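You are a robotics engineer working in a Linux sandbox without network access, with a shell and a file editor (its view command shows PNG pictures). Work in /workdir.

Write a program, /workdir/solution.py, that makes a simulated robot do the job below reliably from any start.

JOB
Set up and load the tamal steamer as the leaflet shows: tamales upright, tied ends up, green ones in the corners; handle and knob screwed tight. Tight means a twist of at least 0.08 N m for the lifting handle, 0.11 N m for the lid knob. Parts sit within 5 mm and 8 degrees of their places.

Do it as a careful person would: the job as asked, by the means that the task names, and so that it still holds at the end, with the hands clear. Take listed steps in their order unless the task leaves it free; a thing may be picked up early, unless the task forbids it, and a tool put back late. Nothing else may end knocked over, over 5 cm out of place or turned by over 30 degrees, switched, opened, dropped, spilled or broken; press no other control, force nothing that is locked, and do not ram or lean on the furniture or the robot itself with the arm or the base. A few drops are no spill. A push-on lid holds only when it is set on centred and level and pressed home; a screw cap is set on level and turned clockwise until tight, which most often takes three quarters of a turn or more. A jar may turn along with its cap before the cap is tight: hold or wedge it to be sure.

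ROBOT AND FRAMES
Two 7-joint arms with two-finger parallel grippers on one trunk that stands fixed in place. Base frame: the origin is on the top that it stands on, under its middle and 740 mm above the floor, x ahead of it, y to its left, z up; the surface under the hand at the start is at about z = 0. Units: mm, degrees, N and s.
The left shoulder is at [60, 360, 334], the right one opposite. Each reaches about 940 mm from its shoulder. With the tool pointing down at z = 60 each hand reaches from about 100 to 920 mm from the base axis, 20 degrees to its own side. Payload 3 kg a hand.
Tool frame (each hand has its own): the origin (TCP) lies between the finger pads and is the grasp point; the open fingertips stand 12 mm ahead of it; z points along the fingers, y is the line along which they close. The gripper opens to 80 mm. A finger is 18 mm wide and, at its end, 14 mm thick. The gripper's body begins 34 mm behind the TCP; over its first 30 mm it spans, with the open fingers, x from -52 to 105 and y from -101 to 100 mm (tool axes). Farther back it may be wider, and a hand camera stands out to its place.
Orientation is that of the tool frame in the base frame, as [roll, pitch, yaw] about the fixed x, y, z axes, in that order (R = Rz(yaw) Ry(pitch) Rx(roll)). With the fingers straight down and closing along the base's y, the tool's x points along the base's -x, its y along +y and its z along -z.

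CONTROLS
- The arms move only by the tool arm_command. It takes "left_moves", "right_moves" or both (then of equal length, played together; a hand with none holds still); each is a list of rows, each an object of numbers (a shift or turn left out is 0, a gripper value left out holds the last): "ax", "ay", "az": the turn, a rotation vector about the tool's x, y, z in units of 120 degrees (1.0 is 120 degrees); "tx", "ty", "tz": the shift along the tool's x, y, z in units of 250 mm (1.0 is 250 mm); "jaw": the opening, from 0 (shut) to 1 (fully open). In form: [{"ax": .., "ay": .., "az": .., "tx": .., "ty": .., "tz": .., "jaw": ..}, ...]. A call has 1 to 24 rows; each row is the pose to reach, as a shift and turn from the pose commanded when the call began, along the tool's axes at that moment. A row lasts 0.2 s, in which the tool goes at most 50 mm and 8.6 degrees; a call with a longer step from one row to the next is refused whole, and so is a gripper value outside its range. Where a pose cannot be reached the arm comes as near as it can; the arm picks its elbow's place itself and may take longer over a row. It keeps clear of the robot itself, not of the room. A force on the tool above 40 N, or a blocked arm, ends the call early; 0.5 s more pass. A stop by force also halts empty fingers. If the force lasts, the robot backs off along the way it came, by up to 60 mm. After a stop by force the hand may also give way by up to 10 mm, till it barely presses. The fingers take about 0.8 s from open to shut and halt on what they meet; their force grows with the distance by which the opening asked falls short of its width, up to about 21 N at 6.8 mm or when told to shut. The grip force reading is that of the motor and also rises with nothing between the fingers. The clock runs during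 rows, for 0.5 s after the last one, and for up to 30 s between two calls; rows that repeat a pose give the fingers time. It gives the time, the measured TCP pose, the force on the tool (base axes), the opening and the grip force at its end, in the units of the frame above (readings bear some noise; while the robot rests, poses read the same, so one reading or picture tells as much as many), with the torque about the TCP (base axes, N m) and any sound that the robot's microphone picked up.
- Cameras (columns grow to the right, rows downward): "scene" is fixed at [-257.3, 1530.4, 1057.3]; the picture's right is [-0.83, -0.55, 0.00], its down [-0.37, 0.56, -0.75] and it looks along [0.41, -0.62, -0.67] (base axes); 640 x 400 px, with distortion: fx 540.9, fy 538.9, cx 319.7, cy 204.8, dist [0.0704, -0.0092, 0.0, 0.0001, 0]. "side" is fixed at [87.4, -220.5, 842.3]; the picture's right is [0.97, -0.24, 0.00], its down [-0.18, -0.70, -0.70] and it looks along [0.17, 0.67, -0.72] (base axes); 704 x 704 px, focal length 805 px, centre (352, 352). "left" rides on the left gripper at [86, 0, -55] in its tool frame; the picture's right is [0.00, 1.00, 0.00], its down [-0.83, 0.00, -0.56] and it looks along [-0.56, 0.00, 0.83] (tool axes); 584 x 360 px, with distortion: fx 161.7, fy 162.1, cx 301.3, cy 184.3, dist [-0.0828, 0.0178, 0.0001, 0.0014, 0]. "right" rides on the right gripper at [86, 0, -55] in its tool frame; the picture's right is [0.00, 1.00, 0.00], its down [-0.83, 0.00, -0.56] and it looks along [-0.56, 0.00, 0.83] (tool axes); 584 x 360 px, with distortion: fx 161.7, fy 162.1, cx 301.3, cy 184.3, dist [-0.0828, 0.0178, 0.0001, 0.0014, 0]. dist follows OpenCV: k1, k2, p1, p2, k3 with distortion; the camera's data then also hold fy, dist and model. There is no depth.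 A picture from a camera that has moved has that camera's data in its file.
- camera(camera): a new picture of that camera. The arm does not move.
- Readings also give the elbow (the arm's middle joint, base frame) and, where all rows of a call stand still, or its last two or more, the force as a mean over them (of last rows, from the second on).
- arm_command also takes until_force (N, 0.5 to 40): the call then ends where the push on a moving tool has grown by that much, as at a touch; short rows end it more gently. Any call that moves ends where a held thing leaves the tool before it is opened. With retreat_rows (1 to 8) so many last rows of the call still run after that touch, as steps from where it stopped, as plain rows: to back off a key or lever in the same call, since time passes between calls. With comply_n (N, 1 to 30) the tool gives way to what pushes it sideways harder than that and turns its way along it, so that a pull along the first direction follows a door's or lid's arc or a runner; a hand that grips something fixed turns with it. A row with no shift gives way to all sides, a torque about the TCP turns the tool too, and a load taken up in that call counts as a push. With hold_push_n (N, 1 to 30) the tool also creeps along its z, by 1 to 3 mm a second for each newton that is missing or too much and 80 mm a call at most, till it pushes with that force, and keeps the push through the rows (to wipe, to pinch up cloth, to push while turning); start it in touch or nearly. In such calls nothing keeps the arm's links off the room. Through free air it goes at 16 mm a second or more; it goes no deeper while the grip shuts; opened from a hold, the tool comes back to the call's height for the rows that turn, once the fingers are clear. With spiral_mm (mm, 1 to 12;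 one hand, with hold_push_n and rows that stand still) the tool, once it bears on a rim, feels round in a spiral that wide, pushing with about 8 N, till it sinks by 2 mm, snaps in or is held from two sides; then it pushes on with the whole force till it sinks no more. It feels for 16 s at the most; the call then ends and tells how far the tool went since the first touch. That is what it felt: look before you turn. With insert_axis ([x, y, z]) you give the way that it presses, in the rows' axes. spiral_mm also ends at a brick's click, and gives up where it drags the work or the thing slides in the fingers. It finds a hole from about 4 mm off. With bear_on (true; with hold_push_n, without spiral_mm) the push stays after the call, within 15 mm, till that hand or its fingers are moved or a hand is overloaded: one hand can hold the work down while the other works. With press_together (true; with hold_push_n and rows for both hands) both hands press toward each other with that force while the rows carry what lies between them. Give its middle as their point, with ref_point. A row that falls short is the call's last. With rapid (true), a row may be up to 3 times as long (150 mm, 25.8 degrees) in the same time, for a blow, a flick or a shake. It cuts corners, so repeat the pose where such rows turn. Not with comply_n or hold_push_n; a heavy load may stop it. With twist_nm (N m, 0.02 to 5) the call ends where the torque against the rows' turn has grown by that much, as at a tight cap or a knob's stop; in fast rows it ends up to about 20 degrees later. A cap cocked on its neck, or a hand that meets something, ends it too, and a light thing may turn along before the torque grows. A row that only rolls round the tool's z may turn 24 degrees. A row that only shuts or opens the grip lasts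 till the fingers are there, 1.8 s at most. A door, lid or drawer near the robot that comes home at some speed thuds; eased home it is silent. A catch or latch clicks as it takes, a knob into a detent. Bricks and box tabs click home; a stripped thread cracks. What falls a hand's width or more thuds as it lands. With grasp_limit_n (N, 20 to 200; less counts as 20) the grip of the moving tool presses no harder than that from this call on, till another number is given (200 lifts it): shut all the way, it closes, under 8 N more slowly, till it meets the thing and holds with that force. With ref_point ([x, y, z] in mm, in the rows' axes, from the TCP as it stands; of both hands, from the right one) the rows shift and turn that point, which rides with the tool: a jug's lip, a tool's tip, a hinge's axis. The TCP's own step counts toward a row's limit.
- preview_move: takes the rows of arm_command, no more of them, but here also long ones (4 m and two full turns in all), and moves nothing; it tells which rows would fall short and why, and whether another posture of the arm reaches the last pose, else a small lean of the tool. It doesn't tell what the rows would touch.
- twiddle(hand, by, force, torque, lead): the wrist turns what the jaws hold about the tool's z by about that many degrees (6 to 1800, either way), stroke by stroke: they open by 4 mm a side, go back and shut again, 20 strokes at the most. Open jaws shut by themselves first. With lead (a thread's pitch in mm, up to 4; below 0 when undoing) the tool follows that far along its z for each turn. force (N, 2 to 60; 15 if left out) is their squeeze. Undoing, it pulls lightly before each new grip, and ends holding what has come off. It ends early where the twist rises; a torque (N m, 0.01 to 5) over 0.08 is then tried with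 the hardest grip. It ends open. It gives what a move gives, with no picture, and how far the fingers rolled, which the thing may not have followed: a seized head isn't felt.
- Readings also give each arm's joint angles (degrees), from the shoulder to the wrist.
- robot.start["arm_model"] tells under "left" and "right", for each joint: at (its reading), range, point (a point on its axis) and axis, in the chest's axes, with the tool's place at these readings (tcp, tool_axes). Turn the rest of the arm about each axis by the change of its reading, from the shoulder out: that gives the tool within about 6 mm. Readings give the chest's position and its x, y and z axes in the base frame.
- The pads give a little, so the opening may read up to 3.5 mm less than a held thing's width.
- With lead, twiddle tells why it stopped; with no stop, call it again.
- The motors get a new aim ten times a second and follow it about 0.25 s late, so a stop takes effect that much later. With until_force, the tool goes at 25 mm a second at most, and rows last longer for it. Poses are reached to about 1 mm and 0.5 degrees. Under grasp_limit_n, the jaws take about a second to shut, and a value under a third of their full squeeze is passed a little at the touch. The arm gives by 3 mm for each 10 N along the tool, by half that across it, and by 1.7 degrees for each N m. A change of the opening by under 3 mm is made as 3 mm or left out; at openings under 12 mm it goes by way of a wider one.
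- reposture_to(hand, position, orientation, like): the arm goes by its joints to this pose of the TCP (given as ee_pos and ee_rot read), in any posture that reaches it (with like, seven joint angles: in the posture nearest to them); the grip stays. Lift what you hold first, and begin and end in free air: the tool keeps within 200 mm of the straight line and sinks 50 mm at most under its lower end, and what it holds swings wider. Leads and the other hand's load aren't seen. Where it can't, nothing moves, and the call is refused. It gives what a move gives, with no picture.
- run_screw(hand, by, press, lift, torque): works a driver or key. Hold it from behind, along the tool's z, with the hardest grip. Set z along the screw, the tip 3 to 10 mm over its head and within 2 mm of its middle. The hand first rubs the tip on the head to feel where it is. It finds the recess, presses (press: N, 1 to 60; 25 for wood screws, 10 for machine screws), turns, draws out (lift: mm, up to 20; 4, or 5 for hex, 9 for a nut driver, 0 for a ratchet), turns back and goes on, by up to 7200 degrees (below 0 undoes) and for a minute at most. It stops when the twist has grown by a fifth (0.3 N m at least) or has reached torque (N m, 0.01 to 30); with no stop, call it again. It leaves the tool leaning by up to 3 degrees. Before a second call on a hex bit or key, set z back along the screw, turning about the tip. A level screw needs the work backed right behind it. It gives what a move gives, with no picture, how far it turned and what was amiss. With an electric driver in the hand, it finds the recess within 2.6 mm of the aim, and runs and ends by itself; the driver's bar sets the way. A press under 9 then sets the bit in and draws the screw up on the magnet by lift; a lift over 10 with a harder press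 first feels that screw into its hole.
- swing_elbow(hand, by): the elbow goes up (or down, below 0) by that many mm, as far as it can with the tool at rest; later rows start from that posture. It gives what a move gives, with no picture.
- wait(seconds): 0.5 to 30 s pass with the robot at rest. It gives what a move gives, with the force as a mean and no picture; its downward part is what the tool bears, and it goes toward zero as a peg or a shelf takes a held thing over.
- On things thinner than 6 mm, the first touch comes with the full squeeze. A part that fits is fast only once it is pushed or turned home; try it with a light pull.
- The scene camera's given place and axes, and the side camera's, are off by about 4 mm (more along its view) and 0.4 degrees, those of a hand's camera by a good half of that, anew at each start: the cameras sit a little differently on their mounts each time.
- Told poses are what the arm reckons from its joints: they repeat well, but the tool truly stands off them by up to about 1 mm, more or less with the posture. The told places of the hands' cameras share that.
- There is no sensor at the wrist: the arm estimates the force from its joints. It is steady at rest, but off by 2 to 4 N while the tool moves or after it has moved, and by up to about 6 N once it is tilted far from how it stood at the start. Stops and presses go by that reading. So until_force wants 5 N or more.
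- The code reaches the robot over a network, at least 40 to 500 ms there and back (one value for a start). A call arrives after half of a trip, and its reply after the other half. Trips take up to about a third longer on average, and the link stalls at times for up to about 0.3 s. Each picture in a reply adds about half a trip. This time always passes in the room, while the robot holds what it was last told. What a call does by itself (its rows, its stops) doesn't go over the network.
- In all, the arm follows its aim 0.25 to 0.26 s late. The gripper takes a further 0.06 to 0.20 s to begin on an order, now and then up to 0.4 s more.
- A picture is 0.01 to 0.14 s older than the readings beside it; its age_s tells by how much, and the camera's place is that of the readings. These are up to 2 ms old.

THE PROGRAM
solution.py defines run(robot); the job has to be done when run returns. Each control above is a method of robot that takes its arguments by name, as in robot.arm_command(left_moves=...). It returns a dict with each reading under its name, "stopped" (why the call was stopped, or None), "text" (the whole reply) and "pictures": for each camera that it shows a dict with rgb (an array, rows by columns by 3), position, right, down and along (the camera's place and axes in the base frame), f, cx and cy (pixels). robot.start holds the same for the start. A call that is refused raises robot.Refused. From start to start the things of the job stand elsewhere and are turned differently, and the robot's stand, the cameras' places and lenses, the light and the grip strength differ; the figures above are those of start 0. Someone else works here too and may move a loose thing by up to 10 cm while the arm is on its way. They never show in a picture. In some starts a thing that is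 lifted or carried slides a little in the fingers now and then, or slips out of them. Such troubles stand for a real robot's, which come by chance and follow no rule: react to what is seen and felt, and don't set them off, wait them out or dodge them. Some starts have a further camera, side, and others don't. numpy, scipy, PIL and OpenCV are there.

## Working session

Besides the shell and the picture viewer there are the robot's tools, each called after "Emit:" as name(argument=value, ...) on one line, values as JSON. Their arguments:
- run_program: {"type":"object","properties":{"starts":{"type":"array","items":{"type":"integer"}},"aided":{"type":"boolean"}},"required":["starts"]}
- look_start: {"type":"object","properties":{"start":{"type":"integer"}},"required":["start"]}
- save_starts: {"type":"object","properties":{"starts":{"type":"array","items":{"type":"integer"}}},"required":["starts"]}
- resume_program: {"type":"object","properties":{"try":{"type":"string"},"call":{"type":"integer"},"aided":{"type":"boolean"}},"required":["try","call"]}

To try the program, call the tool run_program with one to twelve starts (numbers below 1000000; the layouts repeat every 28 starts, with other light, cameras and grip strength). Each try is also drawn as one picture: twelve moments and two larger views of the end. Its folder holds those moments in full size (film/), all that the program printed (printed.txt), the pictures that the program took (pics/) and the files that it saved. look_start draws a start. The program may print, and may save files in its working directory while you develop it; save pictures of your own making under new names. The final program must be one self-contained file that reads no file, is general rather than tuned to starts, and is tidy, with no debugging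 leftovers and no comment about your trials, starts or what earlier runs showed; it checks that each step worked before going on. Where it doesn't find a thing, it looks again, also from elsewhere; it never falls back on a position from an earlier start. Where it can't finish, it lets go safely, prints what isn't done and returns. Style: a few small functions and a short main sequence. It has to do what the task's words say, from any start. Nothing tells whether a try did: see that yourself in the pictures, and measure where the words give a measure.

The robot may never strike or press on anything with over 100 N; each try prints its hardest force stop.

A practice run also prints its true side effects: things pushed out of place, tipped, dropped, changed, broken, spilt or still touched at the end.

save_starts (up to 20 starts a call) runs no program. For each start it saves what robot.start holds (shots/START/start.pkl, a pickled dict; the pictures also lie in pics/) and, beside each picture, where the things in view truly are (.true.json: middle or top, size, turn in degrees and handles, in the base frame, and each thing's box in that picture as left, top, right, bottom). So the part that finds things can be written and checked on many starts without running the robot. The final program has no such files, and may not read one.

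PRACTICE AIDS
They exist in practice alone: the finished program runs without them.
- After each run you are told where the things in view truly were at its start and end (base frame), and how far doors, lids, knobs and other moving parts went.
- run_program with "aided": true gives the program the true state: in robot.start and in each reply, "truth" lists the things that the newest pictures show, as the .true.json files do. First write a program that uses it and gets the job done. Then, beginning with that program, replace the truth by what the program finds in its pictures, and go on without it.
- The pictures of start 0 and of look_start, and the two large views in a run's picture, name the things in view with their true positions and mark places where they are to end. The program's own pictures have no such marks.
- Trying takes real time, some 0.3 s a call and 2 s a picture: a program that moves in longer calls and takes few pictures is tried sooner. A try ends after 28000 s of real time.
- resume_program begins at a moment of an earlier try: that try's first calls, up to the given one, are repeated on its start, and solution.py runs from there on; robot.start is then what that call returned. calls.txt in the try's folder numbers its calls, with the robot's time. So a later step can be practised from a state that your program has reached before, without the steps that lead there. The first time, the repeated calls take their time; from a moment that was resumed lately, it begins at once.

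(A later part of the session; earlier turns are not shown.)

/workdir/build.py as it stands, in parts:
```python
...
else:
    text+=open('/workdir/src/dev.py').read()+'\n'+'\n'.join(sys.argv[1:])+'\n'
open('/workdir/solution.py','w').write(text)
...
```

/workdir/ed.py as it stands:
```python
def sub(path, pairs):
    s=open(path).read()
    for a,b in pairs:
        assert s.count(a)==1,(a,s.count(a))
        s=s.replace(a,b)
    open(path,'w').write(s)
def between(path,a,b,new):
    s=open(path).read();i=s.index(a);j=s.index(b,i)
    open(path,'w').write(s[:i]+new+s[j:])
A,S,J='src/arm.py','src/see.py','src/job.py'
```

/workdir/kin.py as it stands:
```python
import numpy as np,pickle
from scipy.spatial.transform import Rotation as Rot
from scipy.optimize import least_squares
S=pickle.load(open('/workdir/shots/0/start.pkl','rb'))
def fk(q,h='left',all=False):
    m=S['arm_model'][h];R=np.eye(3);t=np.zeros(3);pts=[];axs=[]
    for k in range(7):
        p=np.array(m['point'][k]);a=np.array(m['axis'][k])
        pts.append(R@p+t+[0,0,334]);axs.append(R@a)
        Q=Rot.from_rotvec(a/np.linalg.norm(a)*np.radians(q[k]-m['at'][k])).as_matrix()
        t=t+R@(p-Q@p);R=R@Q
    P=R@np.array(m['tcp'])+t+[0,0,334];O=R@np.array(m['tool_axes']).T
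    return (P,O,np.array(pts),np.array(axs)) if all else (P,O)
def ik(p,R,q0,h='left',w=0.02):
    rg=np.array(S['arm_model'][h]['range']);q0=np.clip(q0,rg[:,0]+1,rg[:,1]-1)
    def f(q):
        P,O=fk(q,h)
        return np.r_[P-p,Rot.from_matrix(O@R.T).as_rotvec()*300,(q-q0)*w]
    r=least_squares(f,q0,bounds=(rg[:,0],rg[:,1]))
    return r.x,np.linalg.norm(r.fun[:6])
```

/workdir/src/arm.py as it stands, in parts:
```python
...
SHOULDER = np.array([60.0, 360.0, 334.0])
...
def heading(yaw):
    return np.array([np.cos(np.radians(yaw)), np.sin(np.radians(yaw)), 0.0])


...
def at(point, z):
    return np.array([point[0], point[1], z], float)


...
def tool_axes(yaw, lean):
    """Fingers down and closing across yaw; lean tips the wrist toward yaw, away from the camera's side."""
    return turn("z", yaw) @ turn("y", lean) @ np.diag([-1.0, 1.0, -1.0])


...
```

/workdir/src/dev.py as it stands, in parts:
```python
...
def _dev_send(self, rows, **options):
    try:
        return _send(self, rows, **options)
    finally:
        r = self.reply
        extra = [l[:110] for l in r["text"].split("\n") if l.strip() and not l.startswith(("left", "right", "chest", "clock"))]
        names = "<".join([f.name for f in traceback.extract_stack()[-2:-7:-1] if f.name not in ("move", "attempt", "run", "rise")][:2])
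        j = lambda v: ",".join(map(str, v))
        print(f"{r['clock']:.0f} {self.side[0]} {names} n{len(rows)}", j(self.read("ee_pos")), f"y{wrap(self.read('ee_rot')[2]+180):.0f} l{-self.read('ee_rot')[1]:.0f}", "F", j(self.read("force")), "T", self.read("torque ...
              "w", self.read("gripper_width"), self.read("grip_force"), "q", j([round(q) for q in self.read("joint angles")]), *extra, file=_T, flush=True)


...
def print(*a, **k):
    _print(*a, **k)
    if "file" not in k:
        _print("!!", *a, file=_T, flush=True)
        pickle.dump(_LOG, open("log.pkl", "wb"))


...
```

```bash
cd /workdir && for s in 2 7 27; do echo "--- $s"; grep -B3 '^!!' runs/043_start$s/trace.txt | grep -v "^--" | cut -c1-210; done; grep -n "40 N\|above" runs/043_start2/trace.txt | cut -c1-250
```

```text
--- 2
463 l travel<pinch n3 413.7,341.2,56.6 y5 l30 F -2.8,-0.2,-0.9 T 0.04 w 38.4 0.1 q -7,17,8,143,2,50,6
465 l lower<close_on n5 412.8,340.5,31.7 y5 l30 F -2.9,-0.3,-0.5 T 0.18 w 38.4 0.0 q -6,21,8,142,1,46,6
467 l jaws<close_on n1 412.8,340.5,31.5 y5 l30 F -2.9,-0.4,-0.5 T 0.18 w 17.3 0.1 q -6,21,8,142,1,46,6
!! Trouble with a green tamal: the grip missed.
768 l stand_up<take_upright_tamal n9 496.4,157.2,117.9 y0 l-30 F 0.6,-0.2,-2.0 T 0.0 w 21.8 17.5 q 85,23,-57,155,-11,-14,47
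   look 87
770 l stand_up<take_upright_tamal n4 495.6,157.2,118.1 y-0 l-45 F 1.2,-0.3,0.4 T 0.05 w 21.8 17.2 q 96,42,-61,158,-2,-33,55
!! Trouble with a corn tamal: the arm fell short of a pose.
   look 116
   # pot None
   # knob [305.44, 572.1, 149.0, 0.0]
!! The steamer is set up and loaded.
--- 7
535 l stand_up<take_upright_tamal n8 478.9,131.9,118.5 y-0 l-30 F -0.3,-0.1,-0.8 T 0.03 w 19.2 13.6 q 93,24,-60,155,-12,-12,52
   look 53
537 l stand_up<take_upright_tamal n4 477.3,132.7,119.3 y0 l-49 F 2.2,-0.6,-1.9 T -0.05 w 19.2 13.8 q 105,47,-61,159,6,-33,59
!! Trouble with a green tamal: the arm fell short of a pose.
661 l stand_up<take_upright_tamal n8 478.8,132.1,119.1 y0 l-30 F 0.6,-0.8,-2.1 T -0.11 w 19.2 14.1 q 92,23,-56,156,1,-12,41
   look 66
663 l stand_up<take_upright_tamal n4 478.0,133.1,119.7 y-0 l-49 F 0.4,0.9,-2.4 T -0.16 w 19.2 13.7 q 105,48,-61,159,6,-33,58
!! Trouble with a green tamal: the arm fell short of a pose.
862 l stand_up<take_upright_tamal n8 478.8,132.1,118.2 y0 l-30 F 1.0,1.4,-0.6 T -0.22 w 21.8 17.5 q 93,25,-60,155,-12,-13,52
   look 87
864 l stand_up<take_upright_tamal n4 477.9,132.4,119.0 y-0 l-49 F 0.6,-0.6,-0.7 T 0.04 w 21.8 17.7 q 105,48,-61,159,5,-33,59
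!! Trouble with a corn tamal: the arm fell short of a pose.
913 l stand_up<take_upright_tamal n8 478.7,131.4,118.6 y0 l-30 F 1.1,0.0,-1.4 T -0.09 w 21.8 17.3 q 93,24,-60,155,-12,-12,52
   look 92
915 l stand_up<take_upright_tamal n4 477.7,133.1,119.4 y0 l-50 F 0.7,0.5,-1.4 T -0.2 w 21.8 18.0 q 105,48,-61,159,6,-33,59
!! Trouble with a corn tamal: the arm fell short of a pose.
966 l stand_up<take_upright_tamal n8 478.4,132.2,118.4 y0 l-30 F 0.4,-0.3,-1.5 T -0.04 w 21.8 17.3 q 91,23,-55,156,2,-12,40
   look 97
968 l stand_up<take_upright_tamal n4 478.3,132.8,119.6 y0 l-50 F 1.5,-0.1,-2.4 T -0.05 w 21.8 17.4 q 105,48,-62,159,5,-33,60
!! Trouble with a corn tamal: the arm fell short of a pose.
1092 l stand_up<take_upright_tamal n8 478.7,132.3,118.0 y0 l-30 F 0.2,-0.2,-1.9 T -0.03 w 21.8 17.2 q 93,25,-60,155,-12,-13,52
   look 110
1094 l stand_up<take_upright_tamal n4 478.1,132.9,119.3 y0 l-49 F 1.2,-0.4,-1.9 T -0.01 w 21.8 17.8 q 105,48,-61,159,5,-32,59
!! Trouble with a corn tamal: the arm fell short of a pose.
1144 l stand_up<take_upright_tamal n8 477.8,132.1,118.5 y-0 l-30 F 1.4,-0.8,-0.4 T -0.11 w 21.6 17.0 q 92,23,-56,156,2,-12,40
   look 115
1146 l stand_up<take_upright_tamal n4 478.5,132.4,119.0 y0 l-50 F 0.2,0.4,-3.1 T -0.03 w 21.6 17.3 q 108,52,-66,158,-4,-33,69
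!! Trouble with a corn tamal: the arm fell short of a pose.
   look 144
   # pot None
   # knob [297.96, 554.72, 149.0, 0.0]
!! The steamer is set up and loaded.
--- 27
62 l lower<close_on n5 280.6,956.5,55.4 y0 l0 F -2.0,-0.4,0.4 T 0.07 w 25.0 0.1 q -48,41,-23,106,24,37,-85
63 l jaws<close_on n1 280.6,956.6,55.6 y0 l-0 F -1.5,-2.2,0.5 T 0.04 w 4.2 42.8 q -48,41,-22,106,25,38,-85
65 l travel<seat n4 280.3,957.0,210.5 y0 l-0 F -0.4,-1.3,-1.7 T 0.0 w 0.0 33.9 q -44,25,-29,106,15,53,-80 heard: thud stopped in row 4 (left hand): the held thing left the tool; the commanded pose is now the me
!! Trouble with the rack: it slipped out of the fingers.
411 l stand_up<take_upright_tamal n8 465.5,128.4,118.7 y0 l-30 F -1.5,-2.7,-0.1 T 0.09 w 20.0 13.2 q 98,24,-63,157,-9,-12,51
   look 37
412 l stand_up<take_upright_tamal n4 465.4,128.3,118.8 y-0 l-51 F -2.7,-3.7,-0.1 T 0.35 w 20.0 13.4 q 110,51,-63,160,4,-32,65
!! Trouble with a green tamal: the arm fell short of a pose.
460 l stand_up<take_upright_tamal n8 466.2,127.6,118.2 y0 l-30 F -2.6,-2.6,-0.4 T 0.05 w 20.0 12.4 q 97,24,-61,157,-7,-13,50
   look 42
462 l stand_up<take_upright_tamal n4 465.7,128.4,118.2 y-0 l-50 F -3.6,-4.3,-0.9 T 0.28 w 20.0 12.5 q 110,51,-64,160,2,-33,66
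!! Trouble with a green tamal: the arm fell short of a pose.
500 l lower<close_on n6 376.1,168.6,30.1 y-4 l30 F 0.3,-0.9,0.9 T -0.06 w 37.8 0.1 q 6,24,20,141,4,45,18
502 l jaws<close_on n1 376.2,168.6,30.2 y-4 l30 F 0.5,-0.9,1.2 T -0.07 w 20.2 14.4 q 6,24,20,141,4,45,18
503 l stand_up<take_upright_tamal n6 375.9,169.2,86.7 y-4 l30 F -2.1,-1.3,-1.3 T -0.09 w 17.0 0.0 q 4,14,22,142,8,52,16 stopped in row 4 (left hand): the held thing left the tool; the commanded pose is now the 
!! Trouble with a green tamal: it slipped out of the fingers.
536 l stand_up<take_upright_tamal n8 465.9,127.8,118.8 y0 l-30 F -1.9,-2.0,-0.1 T 0.15 w 20.0 13.4 q 98,24,-62,157,-9,-12,51
   look 51
539 l stand_up<take_upright_tamal n4 466.2,128.7,118.3 y-0 l-50 F -1.9,-2.4,0.0 T 0.15 w 20.0 12.2 q 110,51,-64,160,3,-32,65
!! Trouble with a green tamal: the arm fell short of a pose.
558 l straighten_elbow<inspect n3 334.2,604.5,270.0 y90 l34 F 0.8,-1.8,0.3 T -0.21 w 80.0 0.0 q 27,-43,-74,140,-14,78,62
   # pot [335.14, 548.82, 0.0, -0.69]
   # tuft 0.0
!! Not done: a green tamal, a green tamal, a green tamal, a green tamal, a corn tamal, a corn tamal, a corn tamal, a corn tamal, the lid, the knob, tightening the knob
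612:807 l lower<close_on n5 279.0,329.6,29.2 y2 l30 F -1.8,-1.8,-0.1 T -0.04 w 38.4 0.1 q -4,11,9,166,4,34,4 stops so far: 1, the hardest at 40 N stopped in row 5 (left hand): the force on the tool passed its limit at 40 N (the readings are from afte
613:808 l lower<close_on n1 279.0,329.6,29.2 y2 l30 F -3.4,-2.1,7.1 T -0.05 w 38.4 0.1 q -4,11,9,166,4,34,4 stops so far: 1, the hardest at 40 N
614:810 l jaws<close_on n1 279.3,329.7,29.2 y2 l30 F -2.3,0.7,6.8 T -0.06 w 22.1 17.1 q -3,11,8,166,4,34,4 stops so far: 1, the hardest at 40 N
615:812 l stand_up<take_upright_tamal n7 278.2,329.9,117.5 y2 l30 F -3.9,-1.3,-2.9 T -0.03 w 22.1 16.7 q -3,-12,9,168,7,53,2 stops so far: 1, the hardest at 40 N
616:815 l stand_up<take_upright_tamal n7 495.6,157.5,116.6 y0 l30 F -0.8,-0.4,-3.7 T -0.04 w 22.1 17.2 q 7,24,15,120,5,65,19 stops so far: 1, the hardest at 40 N
617:818 l stand_up<take_upright_tamal n8 495.6,156.9,116.7 y0 l-30 F -1.9,0.5,1.2 T 0.0 w 22.1 17.2 q 13,12,6,142,-103,10,119 stops so far: 1, the hardest at 40 N
619:823 l stand_up<take_upright_tamal n4 495.3,156.8,117.9 y0 l-56 F 0.3,-2.1,-1.2 T 0.09 w 22.1 17.0 q -64,77,75,156,-156,82,106 stops so far: 1, the hardest at 40 N
621:823 l stand_up<take_upright_tamal n1 496.1,157.0,99.4 y0 l-56 F -0.1,0.3,2.1 T 0.09 w 22.1 17.0 q -62,77,72,155,-158,81,108 stops so far: 1, the hardest at 40 N
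622:825 l lower<stand_up n6 496.1,157.1,92.8 y0 l-56 F -1.1,0.5,2.8 T 0.02 w 22.1 17.1 q -62,77,71,155,-159,81,108 stops so far: 1, the hardest at 40 N stopped in row 6 (left hand): the force on the tool changed by as much as was asked; the commanded
623:826 l lower<stand_up n3 496.2,156.7,92.9 y-0 l-56 F -0.7,-0.3,2.4 T -0.01 w 22.1 17.8 q -62,77,71,155,-159,82,108 stops so far: 1, the hardest at 40 N stopped in row 3 (left hand): the force on the tool changed by as much as was asked; the comman
624:827 l jaws<release n1 496.2,156.7,92.8 y-0 l-56 F -0.9,-0.6,2.0 T 0.0 w 42.2 0.1 q -62,77,71,155,-159,82,108 stops so far: 1, the hardest at 40 N
625:828 l stand_up<take_upright_tamal n2 495.5,157.3,140.8 y-0 l-56 F -0.2,-0.5,0.3 T -0.06 w 42.2 0.0 q -66,76,79,157,-152,82,104 stops so far: 1, the hardest at 40 N
626:831 l travel<close_in n12 496.0,156.0,140.1 y-0 l30 F -1.9,-1.4,-2.9 T -0.03 w 79.9 0.1 q -49,80,86,114,-56,95,63 stops so far: 1, the hardest at 40 N
629:832 l travel<close_in n1 499.6,158.7,139.4 y-0 l30 F -3.1,-2.3,-2.7 T -0.03 w 79.9 0.1 q -49,80,85,114,-56,96,63 stops so far: 1, the hardest at 40 N
632:834 l survey<take_upright_tamal n2 499.7,88.4,139.9 y0 l30 F -2.1,0.7,-0.6 T 0.05 w 79.9 0.0 q -39,80,85,108,-55,94,67 stops so far: 1, the hardest at 40 N
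636:836 l travel<pinch n2 490.8,159.0,139.7 y13 l30 F -2.5,-1.5,-2.7 T -0.03 w 38.4 0.0 q -54,81,85,119,-55,89,75 stops so far: 1, the hardest at 40 N
637:837 l travel<pinch n1 491.3,158.7,116.1 y13 l30 F -1.3,-0.1,0.1 T 0.23 w 38.4 0.1 q -54,81,83,119,-56,87,74 stops so far: 1, the hardest at 40 N
638:839 l lower<close_on n5 491.5,159.1,91.2 y13 l30 F -2.6,-0.8,-0.2 T 0.16 w 38.4 0.2 q -53,83,80,118,-59,86,73 stops so far: 1, the hardest at 40 N
639:840 l jaws<close_on n1 491.5,159.1,91.2 y13 l30 F -2.5,-0.9,-0.1 T 0.16 w 23.1 17.0 q -53,83,80,118,-59,86,73 stops so far: 1, the hardest at 40 N
640:842 l load_tamal n4 491.2,159.1,150.3 y13 l30 F -2.6,-0.6,-2.1 T -0.05 w 23.1 17.4 q -54,80,86,119,-54,90,75 stops so far: 1, the hardest at 40 N
641:844 l load_tamal n7 384.1,395.6,150.4 y13 l30 F -3.3,-1.9,-1.8 T -0.13 w 23.1 17.5 q -99,79,91,142,-58,99,56 stops so far: 1, the hardest at 40 N
642:846 l travel<load_tamal n2 382.5,397.5,227.5 y13 l30 F -2.4,-2.6,-3.3 T -0.19 w 23.1 16.9 q -101,78,102,140,-48,106,57 stops so far: 1, the hardest at 40 N
643:849 l travel<load_tamal n10 299.7,521.9,227.2 y86 l30 F 1.2,-0.7,1.0 T 0.04 w 23.1 16.6 q -151,81,103,154,-44,87,89 stops so far: 1, the hardest at 40 N
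644:850 l travel<seat n1 299.8,522.0,227.1 y86 l30 F 1.2,-1.0,0.8 T 0.02 w 23.1 16.9 q -151,81,103,154,-44,87,89 stops so far: 1, the hardest at 40 N
645:855 l lower<seat n23 301.6,521.8,115.7 y86 l30 F -1.6,-0.9,3.0 T 0.27 w 23.1 16.9 q -148,78,83,156,-60,76,87 stops so far: 1, the hardest at 40 N
646:856 l jaws<release n1 300.7,521.3,115.9 y86 l30 F -0.9,-0.5,3.6 T 0.2 w 33.0 0.2 q -148,78,83,156,-60,76,87 stops so far: 1, the hardest at 40 N
647:857 l travel<look_down n3 300.1,522.3,210.1 y87 l30 F -1.1,-1.1,-0.9 T -0.02 w 33.0 0.0 q -151,80,100,156,-46,85,89 stops so far: 1, the hardest at 40 N
648:859 l travel<look_down n3 303.2,624.8,210.1 y90 l34 F 0.5,-1.9,1.3 T 0.09 w 79.9 0.1 q -147,79,96,139,-45,91,81 stops so far: 1, the hardest at 40 N
649:860 l travel<look_down n1 303.4,624.3,176.8 y90 l34 F 0.7,-0.6,1.2 T 0.07 w 79.9 0.1 q -146,80,91,140,-48,88,80 stops so far: 1, the hardest at 40 N
651:862 l straighten_elbow<inspect n3 303.3,624.1,270.3 y90 l34 F -0.3,0.4,-0.1 T 0.06 w 79.9 0.0 q -147,78,104,136,-38,95,83 stops so far: 1, the hardest at 40 N
655:870 l travel<look_down n13 520.7,259.2,266.7 y0 l34 F -4.5,1.2,-1.1 T 0.08 w 79.9 0.0 q -4,12,15,111,3,90,10 stops so far: 1, the hardest at 40 N
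657:874 l travel<close_in n8 301.3,401.0,140.4 y0 l30 F -2.9,-2.8,-2.3 T -0.07 w 79.9 0.1 q -13,-12,6,163,-3,59,-5 stops so far: 1, the hardest at 40 N
660:875 l travel<close_in n1 300.2,400.7,140.4 y0 l30 F -2.3,-1.2,-2.3 T 0.0 w 79.9 0.1 q -13,-13,6,164,-3,58,-6 stops so far: 1, the hardest at 40 N
663:877 l survey<take_upright_tamal n2 300.5,330.0,139.2 y0 l30 F -1.6,-0.6,-1.8 T 0.05 w 79.9 0.0 q -5,-12,11,164,6,59,1 stops so far: 1, the hardest at 40 N
667:879 l travel<nudge n1 299.9,330.3,150.0 y0 l30 F -3.4,-0.7,-3.1 T -0.21 w 79.9 0.1 q -5,-15,11,164,6,61,1 stops so far: 1, the hardest at 40 N
668:882 l travel<nudge n10 316.6,455.1,149.9 y-72 l38 F -3.8,-2.2,-1.8 T -0.35 w 79.9 0.1 q -11,-18,9,171,-47,50,-36 stops so far: 1, the hardest at 40 N
669:883 l travel<nudge n2 316.8,455.0,81.0 y-72 l38 F -1.9,-1.8,-1.4 T -0.08 w 79.9 0.0 q -15,0,9,167,-63,43,-19 stops so far: 1, the hardest at 40 N
670:885 l lower<nudge n8 316.5,455.2,41.5 y-72 l38 F -0.9,-0.3,-0.9 T -0.05 w 79.9 0.1 q -16,10,8,163,-72,41,-9 stops so far: 1, the hardest at 40 N
671:888 l nudge<take_upright_tamal n11 307.7,401.0,41.7 y-72 l38 F -2.8,-1.0,-2.0 T -0.24 w 79.9 0.0 q -10,10,14,164,-63,43,-7 stops so far: 1, the hardest at 40 N
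672:889 l nudge<take_upright_tamal n1 308.4,406.5,40.6 y-72 l38 F -1.8,-2.7,-1.8 T -0.13 w 79.9 0.0 q -11,10,13,164,-64,42,-7 stops so far: 1, the hardest at 40 N
673:890 l nudge<take_upright_tamal n3 308.8,407.4,149.7 y-72 l38 F -1.1,-1.3,-2.2 T -0.28 w 79.9 0.1 q -6,-20,15,172,-37,52,-35 stops so far: 1, the hardest at 40 N
674:893 l travel<close_in n10 299.9,401.8,140.2 y0 l30 F -1.5,-1.9,-0.1 T -0.01 w 79.9 0.1 q -13,-12,6,164,-3,59,-5 stops so far: 1, the hardest at 40 N
677:894 l travel<close_in n1 299.4,389.9,140.3 y0 l30 F -2.4,1.7,-1.1 T 0.08 w 79.9 0.0 q -12,-13,7,164,-2,59,-4 stops so far: 1, the hardest at 40 N
680:896 l survey<take_upright_tamal n2 299.5,320.0,140.9 y0 l30 F -3.3,0.5,-3.1 T 0.02 w 79.9 0.0 q -4,-13,12,164,7,59,2 stops so far: 1, the hardest at 40 N
684:898 l travel<pinch n5 262.7,367.7,140.6 y-34 l35 F -1.8,-1.0,-2.9 T -0.21 w 37.7 0.1 q -3,-18,13,170,-12,60,-17 stops so far: 1, the hardest at 40 N
685:899 l travel<pinch n3 262.3,366.6,54.6 y-34 l35 F -2.2,-0.4,-1.2 T -0.06 w 37.7 0.1 q -7,4,13,168,-25,42,-5 stops so far: 1, the hardest at 40 N
686:901 l lower<close_on n5 262.2,366.5,29.4 y-34 l35 F -1.2,-2.4,-1.1 T -0.2 w 37.7 0.0 q -7,11,11,166,-31,38,0 stops so far: 2, the hardest at 40 N stopped in row 5 (left hand): the force on the tool passed its limit at 40 N (the readings are from 
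687:902 l lower<close_on n1 262.1,366.6,29.4 y-34 l35 F -1.2,-2.3,-1.4 T -0.2 w 37.7 0.1 q -7,11,11,166,-31,38,0 stops so far: 2, the hardest at 40 N
688:904 l jaws<close_on n1 262.1,367.5,29.3 y-34 l35 F -2.5,-2.4,-2.2 T -0.25 w 21.8 17.0 q -7,11,10,166,-31,38,0 stops so far: 2, the hardest at 40 N
689:905 l stand_up<take_upright_tamal n6 261.4,367.6,118.2 y-34 l35 F -4.0,-1.0,-5.0 T -0.39 w 21.8 17.1 q -4,-13,14,170,-14,55,-15 stops so far: 2, the hardest at 40 N
690:908 l stand_up<take_upright_tamal n8 496.5,157.2,118.0 y0 l35 F -3.3,-1.6,-4.2 T -0.11 w 21.8 17.2 q 4,27,17,116,5,71,19 stops so far: 2, the hardest at 40 N
691:910 l stand_up<take_upright_tamal n9 496.0,157.6,118.2 y0 l-30 F 0.7,-0.2,0.0 T -0.02 w 21.8 16.8 q 12,12,6,142,-102,11,118 stops so far: 2, the hardest at 40 N
693:915 l stand_up<take_upright_tamal n4 496.1,157.1,117.7 y1 l-56 F 0.9,1.5,2.7 T -0.07 w 21.8 16.9 q -64,78,75,156,-156,82,106 stops so far: 2, the hardest at 40 N
695:916 l stand_up<take_upright_tamal n1 496.3,157.2,99.9 y-0 l-56 F 0.7,-0.8,2.1 T 0.17 w 21.8 16.7 q -62,77,72,155,-159,81,107 stops so far: 2, the hardest at 40 N
696:917 l lower<stand_up n6 496.1,156.9,91.2 y-0 l-56 F 1.0,-1.3,2.6 T 0.13 w 21.8 17.3 q -62,78,70,155,-160,82,108 stops so far: 2, the hardest at 40 N stopped in row 6 (left hand): the force on the tool changed by as much as was asked; the commande
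697:919 l lower<stand_up n2 496.6,157.0,91.2 y0 l-56 F 0.5,-0.2,1.3 T 0.05 w 21.8 17.4 q -62,78,70,155,-160,82,108 stops so far: 2, the hardest at 40 N stopped in row 2 (left hand): the force on the tool changed by as much as was asked; the commanded
698:920 l jaws<release n1 496.6,157.0,91.1 y0 l-56 F 0.4,-0.2,0.8 T 0.03 w 41.8 0.0 q -62,78,70,155,-160,82,108 stops so far: 2, the hardest at 40 N
699:921 l stand_up<take_upright_tamal n2 496.3,156.7,140.5 y0 l-56 F 0.2,-0.1,0.0 T -0.14 w 41.8 0.1 q -66,77,79,157,-152,82,104 stops so far: 2, the hardest at 40 N
< truncated lines 130-138 >
...,-2.0,-3.0 T -0.05 w 22.8 16.6 q -101,77,91,143,-56,96,58 stops so far: 2, the hardest at 40 N
716:937 l travel<load_tamal n2 386.0,398.4,228.3 y18 l30 F -2.1,0.2,-3.3 T -0.11 w 22.8 17.1 q -102,75,102,140,-46,102,59 stops so far: 2, the hardest at 40 N
717:939 l travel<load_tamal n5 352.3,567.5,227.2 y-3 l30 F -2.5,-1.1,-1.9 T -0.11 w 22.8 16.8 q -115,78,104,136,-62,119,22 stops so far: 2, the hardest at 40 N
718:940 l travel<seat n1 352.3,567.5,227.2 y-3 l30 F -2.5,-1.0,-1.9 T -0.1 w 22.8 16.9 q -115,78,104,136,-62,119,22 stops so far: 2, the hardest at 40 N
719:946 l lower<seat n23 351.7,567.4,115.1 y-3 l30 F -2.5,-0.9,-2.6 T 0.09 w 22.8 17.0 q -115,82,89,139,-75,111,22 stops so far: 2, the hardest at 40 N
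720:947 l jaws<release n1 352.0,567.6,115.8 y-3 l30 F -1.6,-0.7,-2.7 T 0.03 w 32.6 0.1 q -115,82,89,139,-75,111,22 stops so far: 2, the hardest at 40 N
721:948 l travel<look_down n3 351.4,567.4,210.6 y-3 l30 F -2.2,-2.2,-3.0 T -0.28 w 32.6 0.0 q -116,79,102,137,-64,118,22 stops so far: 2, the hardest at 40 N
722:951 l travel<look_down n13 304.3,626.0,210.0 y90 l34 F 1.5,-0.6,0.8 T -0.08 w 79.9 0.1 q -146,82,96,138,-46,92,82 stops so far: 2, the hardest at 40 N
723:952 l travel<look_down n1 304.0,625.9,176.2 y90 l34 F -1.7,-0.7,1.8 T 0.22 w 79.9 0.0 q -146,82,92,139,-50,90,81 stops so far: 2, the hardest at 40 N
725:953 l straighten_elbow<inspect n3 303.6,625.7,270.3 y90 l34 F -1.0,0.0,0.0 T 0.02 w 79.9 0.1 q -146,80,104,136,-40,97,84 stops so far: 2, the hardest at 40 N
729:964 l travel<look_down n24 330.3,759.1,306.9 y-90 l34 F -2.1,-0.6,-1.4 T -0.18 w 79.9 0.0 q -30,-19,-23,149,-57,32,-100 stops so far: 2, the hardest at 40 N
731:968 l travel<close_in n13 530.8,942.9,209.6 y0 l0 F -0.6,-0.4,-0.7 T 0.09 w 59.8 0.0 q -38,46,-19,71,14,66,-58 stops so far: 2, the hardest at 40 N
732:969 l travel<close_in n3 531.2,943.2,125.3 y0 l-0 F -2.5,1.2,-0.9 T -0.01 w 59.8 0.1 q -38,52,-19,73,18,58,-59 stops so far: 2, the hardest at 40 N
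735:971 l jaws<take n1 530.6,942.5,124.9 y-0 l-0 F -2.3,1.2,-0.7 T 0.02 w 25.2 0.0 q -38,52,-19,73,18,58,-60 stops so far: 2, the hardest at 40 N
736:972 l travel<take n1 529.7,940.1,94.0 y-0 l0 F -1.5,0.7,-0.2 T -0.08 w 25.2 0.0 q -38,54,-18,74,18,55,-60 stops so far: 2, the hardest at 40 N
737:973 l lower<close_on n5 530.2,940.5,71.8 y-0 l-0 F -2.7,0.6,0.1 T 0.04 w 25.2 0.0 q -38,56,-18,73,18,54,-60 stops so far: 2, the hardest at 40 N
738:974 l jaws<close_on n1 530.1,940.4,71.6 y-0 l-0 F -2.7,0.2,0.1 T 0.03 w 5.1 42.8 q -38,56,-18,73,18,54,-60 stops so far: 2, the hardest at 40 N
739:976 l travel<seat n4 530.6,939.1,209.5 y-0 l0 F -1.1,-0.5,-3.0 T -0.08 w 5.1 42.3 q -38,45,-20,72,15,66,-58 stops so far: 2, the hardest at 40 N
740:979 l travel<seat n11 304.4,569.6,209.0 y-0 l0 F 0.1,-0.7,-3.1 T -0.03 w 5.1 43.3 q -26,-30,-17,168,-13,42,-32 stops so far: 2, the hardest at 40 N
741:983 l lower<seat n17 304.3,569.8,161.9 y-0 l-0 F -2.5,-0.9,-1.3 T 0.13 w 5.1 42.8 q -25,-21,-19,170,-13,31,-32 stops so far: 2, the hardest at 40 N stopped in row 17 (left hand): the force on the tool changed by as much as was asked; the commande
742:984 l lower<seat n1 303.7,570.2,161.8 y-0 l-0 F -1.2,0.0,3.3 T 0.06 w 5.1 43.2 q -25,-21,-19,170,-13,31,-32 stops so far: 2, the hardest at 40 N
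743:985 l jaws<release n1 303.3,570.1,161.8 y-0 l0 F -3.0,0.8,0.5 T 0.03 w 21.1 0.1 q -26,-21,-19,170,-13,31,-32 stops so far: 2, the hardest at 40 N
744:986 l travel<look_down n2 303.7,570.2,209.7 y0 l0 F 0.3,0.3,-3.1 T -0.13 w 21.1 0.1 q -26,-30,-17,168,-13,42,-32 stops so far: 2, the hardest at 40 N
745:990 l travel<look_down n13 303.1,625.8,235.6 y90 l34 F -0.8,-2.1,0.3 T 0.11 w 79.9 0.1 q -38,-8,-19,141,16,76,26 stops so far: 2, the hardest at 40 N
750:993 l travel<look_down n12 330.7,679.4,246.4 y-0 l34 F -2.5,-3.5,-1.8 T -0.28 w 79.9 0.1 q -28,0,-12,131,-22,77,-30 stops so far: 2, the hardest at 40 N
752:997 l travel<close_in n14 106.9,605.9,208.9 y99 l25 F 1.2,0.4,2.2 T 0.03 w 70.0 0.1 q -58,-30,-28,164,-6,68,23 stops so far: 2, the hardest at 40 N
753:998 l travel<close_in n4 106.8,607.5,84.8 y99 l25 F 0.2,0.3,2.2 T 0.07 w 70.0 0.0 q -50,-3,-34,166,8,41,9 stops so far: 2, the hardest at 40 N
756:999 l jaws<take n1 106.8,607.2,84.7 y99 l25 F -0.1,0.4,2.2 T 0.08 w 52.0 0.0 q -50,-3,-34,166,8,41,9 stops so far: 2, the hardest at 40 N
757:1000 l travel<take n1 106.0,607.6,44.7 y99 l25 F -0.6,0.5,2.5 T 0.2 w 52.0 0.1 q -48,8,-31,164,23,34,-2 stops so far: 2, the hardest at 40 N
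758:1002 l lower<close_on n5 106.2,608.0,23.7 y99 l25 F -1.6,-0.5,1.3 T 0.27 w 52.0 0.1 q -50,14,-27,163,31,32,-8 stops so far: 2, the hardest at 40 N
759:1003 l jaws<close_on n1 106.3,607.9,23.7 y99 l25 F -1.6,-0.6,1.3 T 0.26 w 32.3 43.0 q -50,14,-27,163,31,32,-8 stops so far: 2, the hardest at 40 N
760:1005 l travel<seat n5 105.6,606.8,209.9 y99 l25 F -1.7,-1.9,-0.5 T 0.1 w 32.3 42.9 q -56,-31,-30,163,-7,68,24 stops so far: 2, the hardest at 40 N
761:1007 l travel<seat n8 141.8,924.4,209.6 y99 l25 F -0.2,-2.0,2.0 T 0.0 w 32.3 43.5 q -56,30,-33,98,20,83,3 stops so far: 2, the hardest at 40 N
762:1009 l travel<seat n5 141.6,923.1,48.7 y99 l25 F -0.1,-0.1,1.4 T 0.18 w 32.3 43.8 q -59,45,-28,100,28,68,-2 stops so far: 2, the hardest at 40 N
763:1011 l lower<seat n9 141.7,923.1,23.9 y99 l25 F -0.2,-1.3,2.5 T 0.15 w 32.3 42.3 q -60,48,-26,98,29,66,-2 stops so far: 2, the hardest at 40 N
764:1012 l jaws<release n1 141.7,923.0,23.7 y99 l25 F -0.2,-1.4,2.8 T 0.15 w 48.3 0.1 q -60,48,-26,98,29,66,-2 stops so far: 2, the hardest at 40 N
765:1014 l travel<close_in n4 141.4,923.0,75.3 y90 l-0 F 0.4,-2.2,-1.9 T -0.07 w 70.4 0.0 q -51,32,-30,122,29,33,-11 stops so far: 2, the hardest at 40 N
768:1015 l jaws<take n1 141.3,923.2,75.1 y90 l0 F 0.4,-2.2,-2.0 T -0.07 w 52.4 0.0 q -51,32,-30,121,29,33,-11 stops so far: 2, the hardest at 40 N
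769:1016 l travel<take n1 143.2,923.2,45.4 y90 l0 F -1.6,-0.9,-2.4 T 0.11 w 52.4 0.0 q -53,36,-27,120,31,31,-13 stops so far: 2, the hardest at 40 N
770:1017 l lower<close_on n5 143.0,923.3,24.0 y90 l0 F 0.2,-0.6,0.1 T 0.04 w 52.4 0.0 q -54,39,-25,119,33,29,-14 stops so far: 2, the hardest at 40 N
771:1019 l jaws<close_on n1 142.6,923.1,23.6 y90 l0 F 0.0,-0.3,0.1 T 0.02 w 32.0 43.0 q -54,39,-25,119,33,29,-14 stops so far: 2, the hardest at 40 N
772:1021 l travel<seat n5 142.5,921.7,210.0 y90 l0 F -0.3,-0.4,1.0 T -0.06 w 32.0 42.3 q -43,16,-40,122,14,47,-1 stops so far: 2, the hardest at 40 N
773:1023 l travel<seat n10 303.4,569.7,209.1 y130 l-0 F -2.1,0.1,-1.0 T -0.01 w 32.0 42.7 q -30,-30,-12,168,-9,42,96 stops so far: 2, the hardest at 40 N
774:1024 l travel<seat n1 303.5,569.9,190.2 y130 l-0 F 1.4,-1.7,0.4 T 0.11 w 32.0 42.9 q -30,-26,-13,169,-9,38,96 stops so far: 2, the hardest at 40 N
775:1027 l lower<seat n10 304.5,570.6,174.8 y130 l-0 F -0.4,-2.0,1.5 T 0.01 w 32.0 42.5 q -30,-23,-13,169,-9,33,96 stops so far: 2, the hardest at 40 N stopped in row 10 (left hand): the force on the tool changed by as much as was asked; the commande
776:1028 l lower<seat n2 304.1,570.4,174.7 y130 l-0 F -0.1,-2.6,2.2 T -0.05 w 32.0 42.6 q -30,-23,-13,169,-9,33,96 stops so far: 2, the hardest at 40 N stopped in row 2 (left hand): the force on the tool changed by as much as was asked; the commanded
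777:1029 l jaws<stroke n1 304.5,570.6,175.1 y130 l-0 F -0.3,-1.2,1.9 T -0.06 w 32.0 42.8 q -30,-23,-13,169,-9,34,96 stops so far: 2, the hardest at 40 N
778:1033 l stroke<start_knob n15 304.5,570.6,173.9 y-94 l-0 F -0.6,-0.1,8.4 T 0.05 w 32.0 42.3 q 4,-33,-54,167,-41,42,-106 stops so far: 2, the hardest at 40 N
779:1034 l stroke<start_knob n1 304.2,570.4,174.0 y-94 l-0 F 0.0,0.7,1.4 T 0.05 w 32.0 42.7 q 4,-33,-54,167,-41,42,-106 stops so far: 2, the hardest at 40 N
780:1035 l jaws<release n1 303.6,570.1,172.9 y-94 l-0 F -1.4,0.6,-1.3 T 0.09 w 42.2 0.1 q 4,-33,-54,167,-41,42,-106 stops so far: 2, the hardest at 40 N
782:1040 l stroke<start_knob n24 303.7,570.6,174.1 y86 l-0 F 0.5,-1.2,0.0 T 0.04 w 42.2 0.0 q -26,-24,-18,169,-13,33,54 stops so far: 2, the hardest at 40 N
783:1042 l stroke<start_knob n6 304.2,570.2,174.8 y131 l-0 F -1.5,-0.3,0.1 T -0.09 w 42.2 0.0 q -34,-23,-8,170,-6,33,94 stops so far: 2, the hardest at 40 N
784:1043 l travel<look_down n1 304.0,570.2,210.5 y130 l0 F -1.8,1.0,-1.5 T -0.24 w 42.2 0.0 q -34,-30,-8,168,-6,42,93 stops so far: 2, the hardest at 40 N
785:1045 l travel<look_down n8 303.6,625.9,236.6 y90 l34 F -1.2,-1.0,1.0 T 0.16 w 79.9 0.1 q -19,-9,-37,141,14,75,28 stops so far: 2, the hardest at 40 N
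787:1046 l straighten_elbow<inspect n1 303.8,625.8,270.4 y90 l34 F -1.2,0.4,1.6 T -0.04 w 79.9 0.1 q -19,-13,-36,139,12,80,32 stops so far: 2, the hardest at 40 N
791:1050 l travel<tighten_knob n8 304.7,570.8,209.6 y131 l0 F -0.5,0.4,1.5 T 0.06 w 50.0 0.0 q -46,-29,6,168,5,41,87 stops so far: 2, the hardest at 40 N
792:1050 l travel<tighten_knob n1 304.7,571.0,173.5 y131 l0 F -1.2,-0.6,-0.3 T 0.17 w 50.0 0.0 q -46,-22,6,169,5,33,86 stops so far: 2, the hardest at 40 N
793:1052 l jaws<stroke n1 304.5,570.6,173.5 y131 l0 F -3.0,-2.0,0.0 T 0.1 w 32.3 43.0 q -46,-22,6,169,5,33,87 stops so far: 2, the hardest at 40 N
794:1056 l stroke<<genexpr> n15 304.9,570.8,173.0 y-94 l0 F -6.9,-3.0,11.6 T 0.06 w 32.3 42.8 q -9,-26,-38,168,-28,36,-116 stops so far: 2, the hardest at 40 N
795:1056 l stroke<<genexpr> n1 304.9,570.8,173.0 y-94 l0 F -4.3,-1.5,2.7 T 0.05 w 32.3 42.5 q -9,-26,-38,168,-28,36,-116 stops so far: 2, the hardest at 40 N
796:1057 l jaws<release n1 305.0,570.9,171.9 y-94 l0 F -2.7,0.2,-0.8 T 0.09 w 42.2 0.0 q -9,-26,-38,168,-28,36,-116 stops so far: 2, the hardest at 40 N
798:1063 l stroke<<genexpr> n24 304.9,570.8,173.2 y86 l-0 F -1.8,-0.4,-1.9 T -0.02 w 42.2 0.0 q -39,-22,-2,169,-2,33,46 stops so far: 2, the hardest at 40 N
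799:1065 l stroke<<genexpr> n6 304.7,570.8,173.7 y131 l0 F -0.9,0.4,-1.0 T -0.01 w 42.2 0.1 q -46,-22,6,169,5,33,87 stops so far: 2, the hardest at 40 N
800:1066 l jaws<stroke n1 304.7,570.7,173.7 y131 l0 F -1.0,-0.8,-1.2 T -0.04 w 32.3 43.2 q -46,-22,6,169,5,33,87 stops so far: 2, the hardest at 40 N
801:1071 l stroke<<genexpr> n15 305.0,570.5,173.1 y-94 l-0 F -4.1,-2.2,11.2 T 0.04 w 32.3 43.0 q -9,-26,-39,168,-28,36,-116 stops so far: 2, the hardest at 40 N
802:1072 l stroke<<genexpr> n1 305.0,570.5,173.1 y-94 l-0 F -1.3,-0.3,2.6 T 0.03 w 32.3 43.1 q -9,-26,-39,168,-28,36,-116 stops so far: 2, the hardest at 40 N
803:1072 l jaws<release n1 304.9,570.3,171.8 y-94 l-0 F -0.3,0.5,-0.5 T 0.07 w 42.2 0.0 q -9,-26,-39,168,-28,36,-116 stops so far: 2, the hardest at 40 N
805:1078 l stroke<<genexpr> n24 304.4,571.0,173.2 y80 l0 F -1.0,1.4,0.2 T -0.09 w 42.2 0.1 q -38,-22,-4,169,-2,33,41 stops so far: 2, the hardest at 40 N
806:1080 l stroke<<genexpr> n7 304.3,570.8,173.7 y131 l0 F -0.8,-0.5,-0.1 T 0.01 w 42.2 0.0 q -46,-22,6,169,4,33,87 stops so far: 2, the hardest at 40 N
807:1082 l jaws<stroke n1 304.3,570.8,173.7 y131 l0 F -0.9,-0.3,0.2 T -0.02 w 32.0 43.0 q -46,-22,6,169,4,33,87 stops so far: 2, the hardest at 40 N
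808:1086 l stroke<<genexpr> n15 304.6,570.0,172.9 y-94 l-0 F -4.7,-1.4,13.5 T 0.01 w 32.0 42.8 q -9,-26,-39,168,-28,36,-116 stops so far: 2, the hardest at 40 N
809:1086 l stroke<<genexpr> n1 304.6,570.0,172.9 y-94 l-0 F -1.5,0.9,4.8 T 0.02 w 32.0 42.2 q -9,-26,-39,168,-28,36,-116 stops so far: 2, the hardest at 40 N
810:1087 l jaws<release n1 304.8,570.7,172.1 y-94 l-0 F -0.5,1.4,1.9 T 0.08 w 42.2 0.1 q -9,-26,-39,168,-28,36,-116 stops so far: 2, the hardest at 40 N
812:1093 l stroke<<genexpr> n24 304.6,570.8,173.8 y86 l-0 F -1.2,-0.7,-1.6 T -0.1 w 42.2 0.1 q -39,-22,-3,169,-2,33,46 stops so far: 2, the hardest at 40 N
813:1094 l stroke<<genexpr> n6 304.4,570.6,173.3 y131 l0 F -1.0,-0.3,-2.0 T 0.02 w 42.2 0.1 q -46,-22,6,169,5,33,87 stops so far: 2, the hardest at 40 N
814:1096 l jaws<stroke n1 304.5,570.5,173.3 y131 l-0 F 0.1,-0.8,-1.4 T 0.01 w 32.0 42.7 q -46,-22,6,169,4,33,87 stops so far: 2, the hardest at 40 N
815:1099 l stroke<<genexpr> n15 304.7,571.2,172.8 y-51 l-0 F 0.1,-2.1,3.7 T 0.01 w 32.0 43.1 q -16,-24,-30,169,-21,35,-77 stops so far: 2, the hardest at 40 N stopped in row 13 (left hand): the torque grew by the amount asked; the commanded pose is n
816:1100 l twist_felt<stroke n2 304.4,571.7,172.8 y-54 l-0 F -2.7,-1.4,10.6 T 0.42 w 32.0 43.0 q -16,-25,-31,169,-22,35,-80 stops so far: 2, the hardest at 40 N
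817:1101 l twist_felt<stroke n2 304.8,571.6,172.8 y-58 l-0 F -1.9,-1.7,10.3 T 0.31 w 32.0 43.1 q -15,-25,-32,168,-22,35,-83 stops so far: 2, the hardest at 40 N
818:1102 l twist_felt<stroke n2 305.0,571.8,172.7 y-62 l-0 F -3.1,-4.1,8.2 T 0.38 w 32.0 42.8 q -14,-25,-33,168,-23,35,-87 stops so far: 2, the hardest at 40 N
819:1103 l twist_felt<stroke n2 304.6,572.2,172.7 y-66 l-0 F -1.9,-4.2,13.0 T 0.47 w 32.0 42.9 q -13,-25,-34,168,-23,35,-91 stops so far: 2, the hardest at 40 N
820:1104 l twist_felt<stroke n2 304.8,572.0,172.6 y-69 l-0 F -7.1,-4.9,14.2 T 0.58 w 32.0 42.8 q -13,-25,-34,168,-24,36,-94 stops so far: 2, the hardest at 40 N
821:1105 l twist_felt<stroke n2 304.4,572.1,172.5 y-73 l-0 F -4.3,-3.9,12.1 T 0.45 w 32.0 43.2 q -12,-25,-35,168,-24,36,-98 stops so far: 2, the hardest at 40 N
822:1106 l stroke<<genexpr> n1 304.7,571.7,172.5 y-74 l-0 F -2.7,0.4,2.6 T 0.14 w 32.0 43.1 q -12,-25,-35,168,-24,36,-98 stops so far: 2, the hardest at 40 N
823:1107 l jaws<release n1 304.7,571.5,171.5 y-74 l-0 F -0.2,0.3,-1.2 T -0.02 w 42.2 0.0 q -12,-25,-35,168,-25,35,-98 stops so far: 2, the hardest at 40 N
824:1108 l twist_felt<stroke n2 304.7,571.6,171.6 y-78 l-0 F 0.5,0.7,0.2 T 0.03 w 42.2 0.1 q -11,-25,-36,168,-25,36,-102 stops so far: 2, the hardest at 40 N
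825:1109 l twist_felt<stroke n2 304.8,571.6,171.4 y-83 l-0 F -0.5,0.4,0.6 T 0.05 w 42.2 0.1 q -10,-25,-37,168,-26,36,-106 stops so far: 2, the hardest at 40 N
826:1110 l twist_felt<stroke n2 304.9,571.6,171.4 y-86 l-0 F -0.7,-0.9,-1.0 T 0.08 w 42.2 0.1 q -10,-26,-38,168,-26,36,-109 stops so far: 2, the hardest at 40 N
827:1110 l twist_felt<stroke n2 304.8,571.7,171.9 y-90 l-0 F -0.1,-1.6,-0.1 T 0.06 w 42.2 0.1 q -9,-26,-38,168,-27,36,-113 stops so far: 2, the hardest at 40 N
828:1112 l twist_felt<stroke n2 304.8,571.5,171.7 y-95 l-0 F -0.9,-2.2,0.2 T -0.08 w 42.2 0.0 q -8,-26,-39,168,-28,36,-116 stops so far: 2, the hardest at 40 N
829:1112 l twist_felt<stroke n2 304.6,571.6,171.6 y-99 l-0 F 1.4,-0.6,0.2 T 0.03 w 42.2 0.2 q -8,-26,-40,168,-28,36,-120 stops so far: 2, the hardest at 40 N
831:1118 l stroke<<genexpr> n24 304.7,570.7,172.7 y79 l-0 F -0.3,0.1,-1.0 T -0.03 w 42.2 0.0 q -38,-22,-4,170,-3,32,41 stops so far: 2, the hardest at 40 N
832:1120 l stroke<<genexpr> n7 304.4,570.8,174.3 y131 l-0 F 0.3,-0.7,-2.0 T 0.03 w 42.2 0.1 q -46,-23,6,169,4,33,87 stops so far: 2, the hardest at 40 N
833:1121 l travel<look_down n1 304.9,570.3,209.6 y130 l-0 F -0.3,-0.2,-1.9 T -0.12 w 42.2 0.2 q -46,-29,6,168,4,41,87 stops so far: 2, the hardest at 40 N
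834:1123 l travel<look_down n8 303.7,625.3,236.4 y90 l34 F -0.1,-1.9,-1.9 T 0.08 w 79.9 0.1 q -36,-8,-20,141,16,76,26 stops so far: 2, the hardest at 40 N
```

```bash
cd /workdir && python3 - <<'E'
from ed import *
sub('/workdir/src/dev.py',[('l.startswith(("left", "right", "chest", "clock"))','l.startswith(("left", "right", "chest", "clock", "stops so far"))')])
from lg import *
from kin import ik
for r in (480,550,600,650,700,750):
    p=at(SHOULDER,0)+r*heading(-40)
    print(r,p.round(),[ik(at(p,z),tool_axes(-40,l),np.array([40,20,0,140,0,0,0]),w=0.002)[0].round().astype(int).tolist() for z,l in [(118,-30),(118,-56),(92,-56),(92,30)]])
E
grep -h "plumb" runs/043_start*/trace.txt runs/040_start*/trace.txt | awk '{printf "%s ",$3}'; echo; grep -n "plumb" -A1 runs/043_start7/trace.txt | grep stand_up | cut -c1-150
```

```text
480 [428.  51.   0.] [[40, 14, 0, 157, 0, -21, 0], [40, 14, 0, 157, 0, -33, 0], [40, 19, 0, 155, 0, -33, 0], [40, 27, 0, 117, 0, 66, 0]]
550 [481.   6.   0.] [[40, 21, 0, 144, 0, -14, 0], [40, 24, 0, 144, 0, -33, 0], [40, 28, 0, 142, 0, -33, 0], [40, 37, 0, 100, 0, 73, 0]]
600 [520. -26.   0.] [[40, 25, 0, 134, 0, -10, 0], [40, 31, 0, 135, 0, -33, 0], [40, 34, 0, 133, 0, -33, 0], [40, 45, 0, 86, 0, 80, 0]]
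650 [558. -58.   0.] [[40, 30, 0, 124, 0, -5, 0], [40, 37, 0, 126, 0, -33, 0], [40, 41, 0, 124, 0, -33, 0], [40, 55, 0, 66, 0, 88, 0]]
700 [596. -90.   0.] [[40, 36, 0, 113, 0, 1, 0], [40, 43, 0, 116, 0, -33, 0], [40, 47, 0, 114, 0, -33, 0], [40, 77, 0, 27, 0, 106, 0]]
750 [ 635. -122.    0.] [[40, 42, 0, 101, 0, 7, 0], [40, 50, 0, 106, 0, -31, 0], [40, 53, 0, 104, 0, -33, 0], [40, 77, 0, 27, 0, 101, 0]]
-56.0 -56.0 -56.0 -56.0 -56.0 -56.0 -56.0 -56.0 -56.0 -56.0 -42.0 -56.0 -56.0 -56.0 -56.0 -56.0 -60.0 -60.0 -60.0 -60.0 -60.0 -60.0 -60.0 -60.0 -60.0 -60.0 -60.0 -60.0 -60.0 -60.0 -60.0 -60.0 
270-388 l stand_up<take_upright_tamal n1 478.6,132.5,100.4 y-0 l-56 F 0.0,0.6,-1.2 T 0.01 w 19.4 14.3 q -56,75,73,156,-155,85,112
323-466 l stand_up<take_upright_tamal n1 478.5,132.4,99.6 y-1 l-56 F -0.6,0.7,-0.7 T -0.07 w 19.2 14.6 q -57,76,72,156,-155,85,111
407-592 l stand_up<take_upright_tamal n1 478.6,132.3,99.1 y0 l-42 F 0.1,-0.2,-1.8 T -0.02 w 19.0 9.9 q -59,76,77,152,-138,78,105
493-719 l stand_up<take_upright_tamal n1 478.5,131.5,99.6 y-0 l-56 F 0.1,0.5,0.1 T -0.13 w 18.0 16.9 q -56,74,73,155,-154,85,113
546-792 l stand_up<take_upright_tamal n1 478.4,132.1,99.4 y-0 l-56 F -1.2,0.5,0.4 T 0.02 w 21.8 17.9 q -58,78,72,156,-157,86,109
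695-1024 l stand_up<take_upright_tamal n1 478.9,132.7,99.2 y0 l-56 F -0.6,0.2,0.7 T 0.03 w 21.8 18.1 q -57,76,72,156,-155,86,112
810-1202 l stand_up<take_upright_tamal n1 478.5,132.4,99.6 y0 l-56 F -0.4,-0.8,-0.2 T 0.1 w 21.8 17.6 q -57,77,72,156,-156,86,110
883-1298 l stand_up<take_upright_tamal n1 478.9,132.0,99.6 y0 l-56 F 1.0,1.0,-1.3 T -0.1 w 21.8 17.2 q -56,74,73,155,-154,85,113
```

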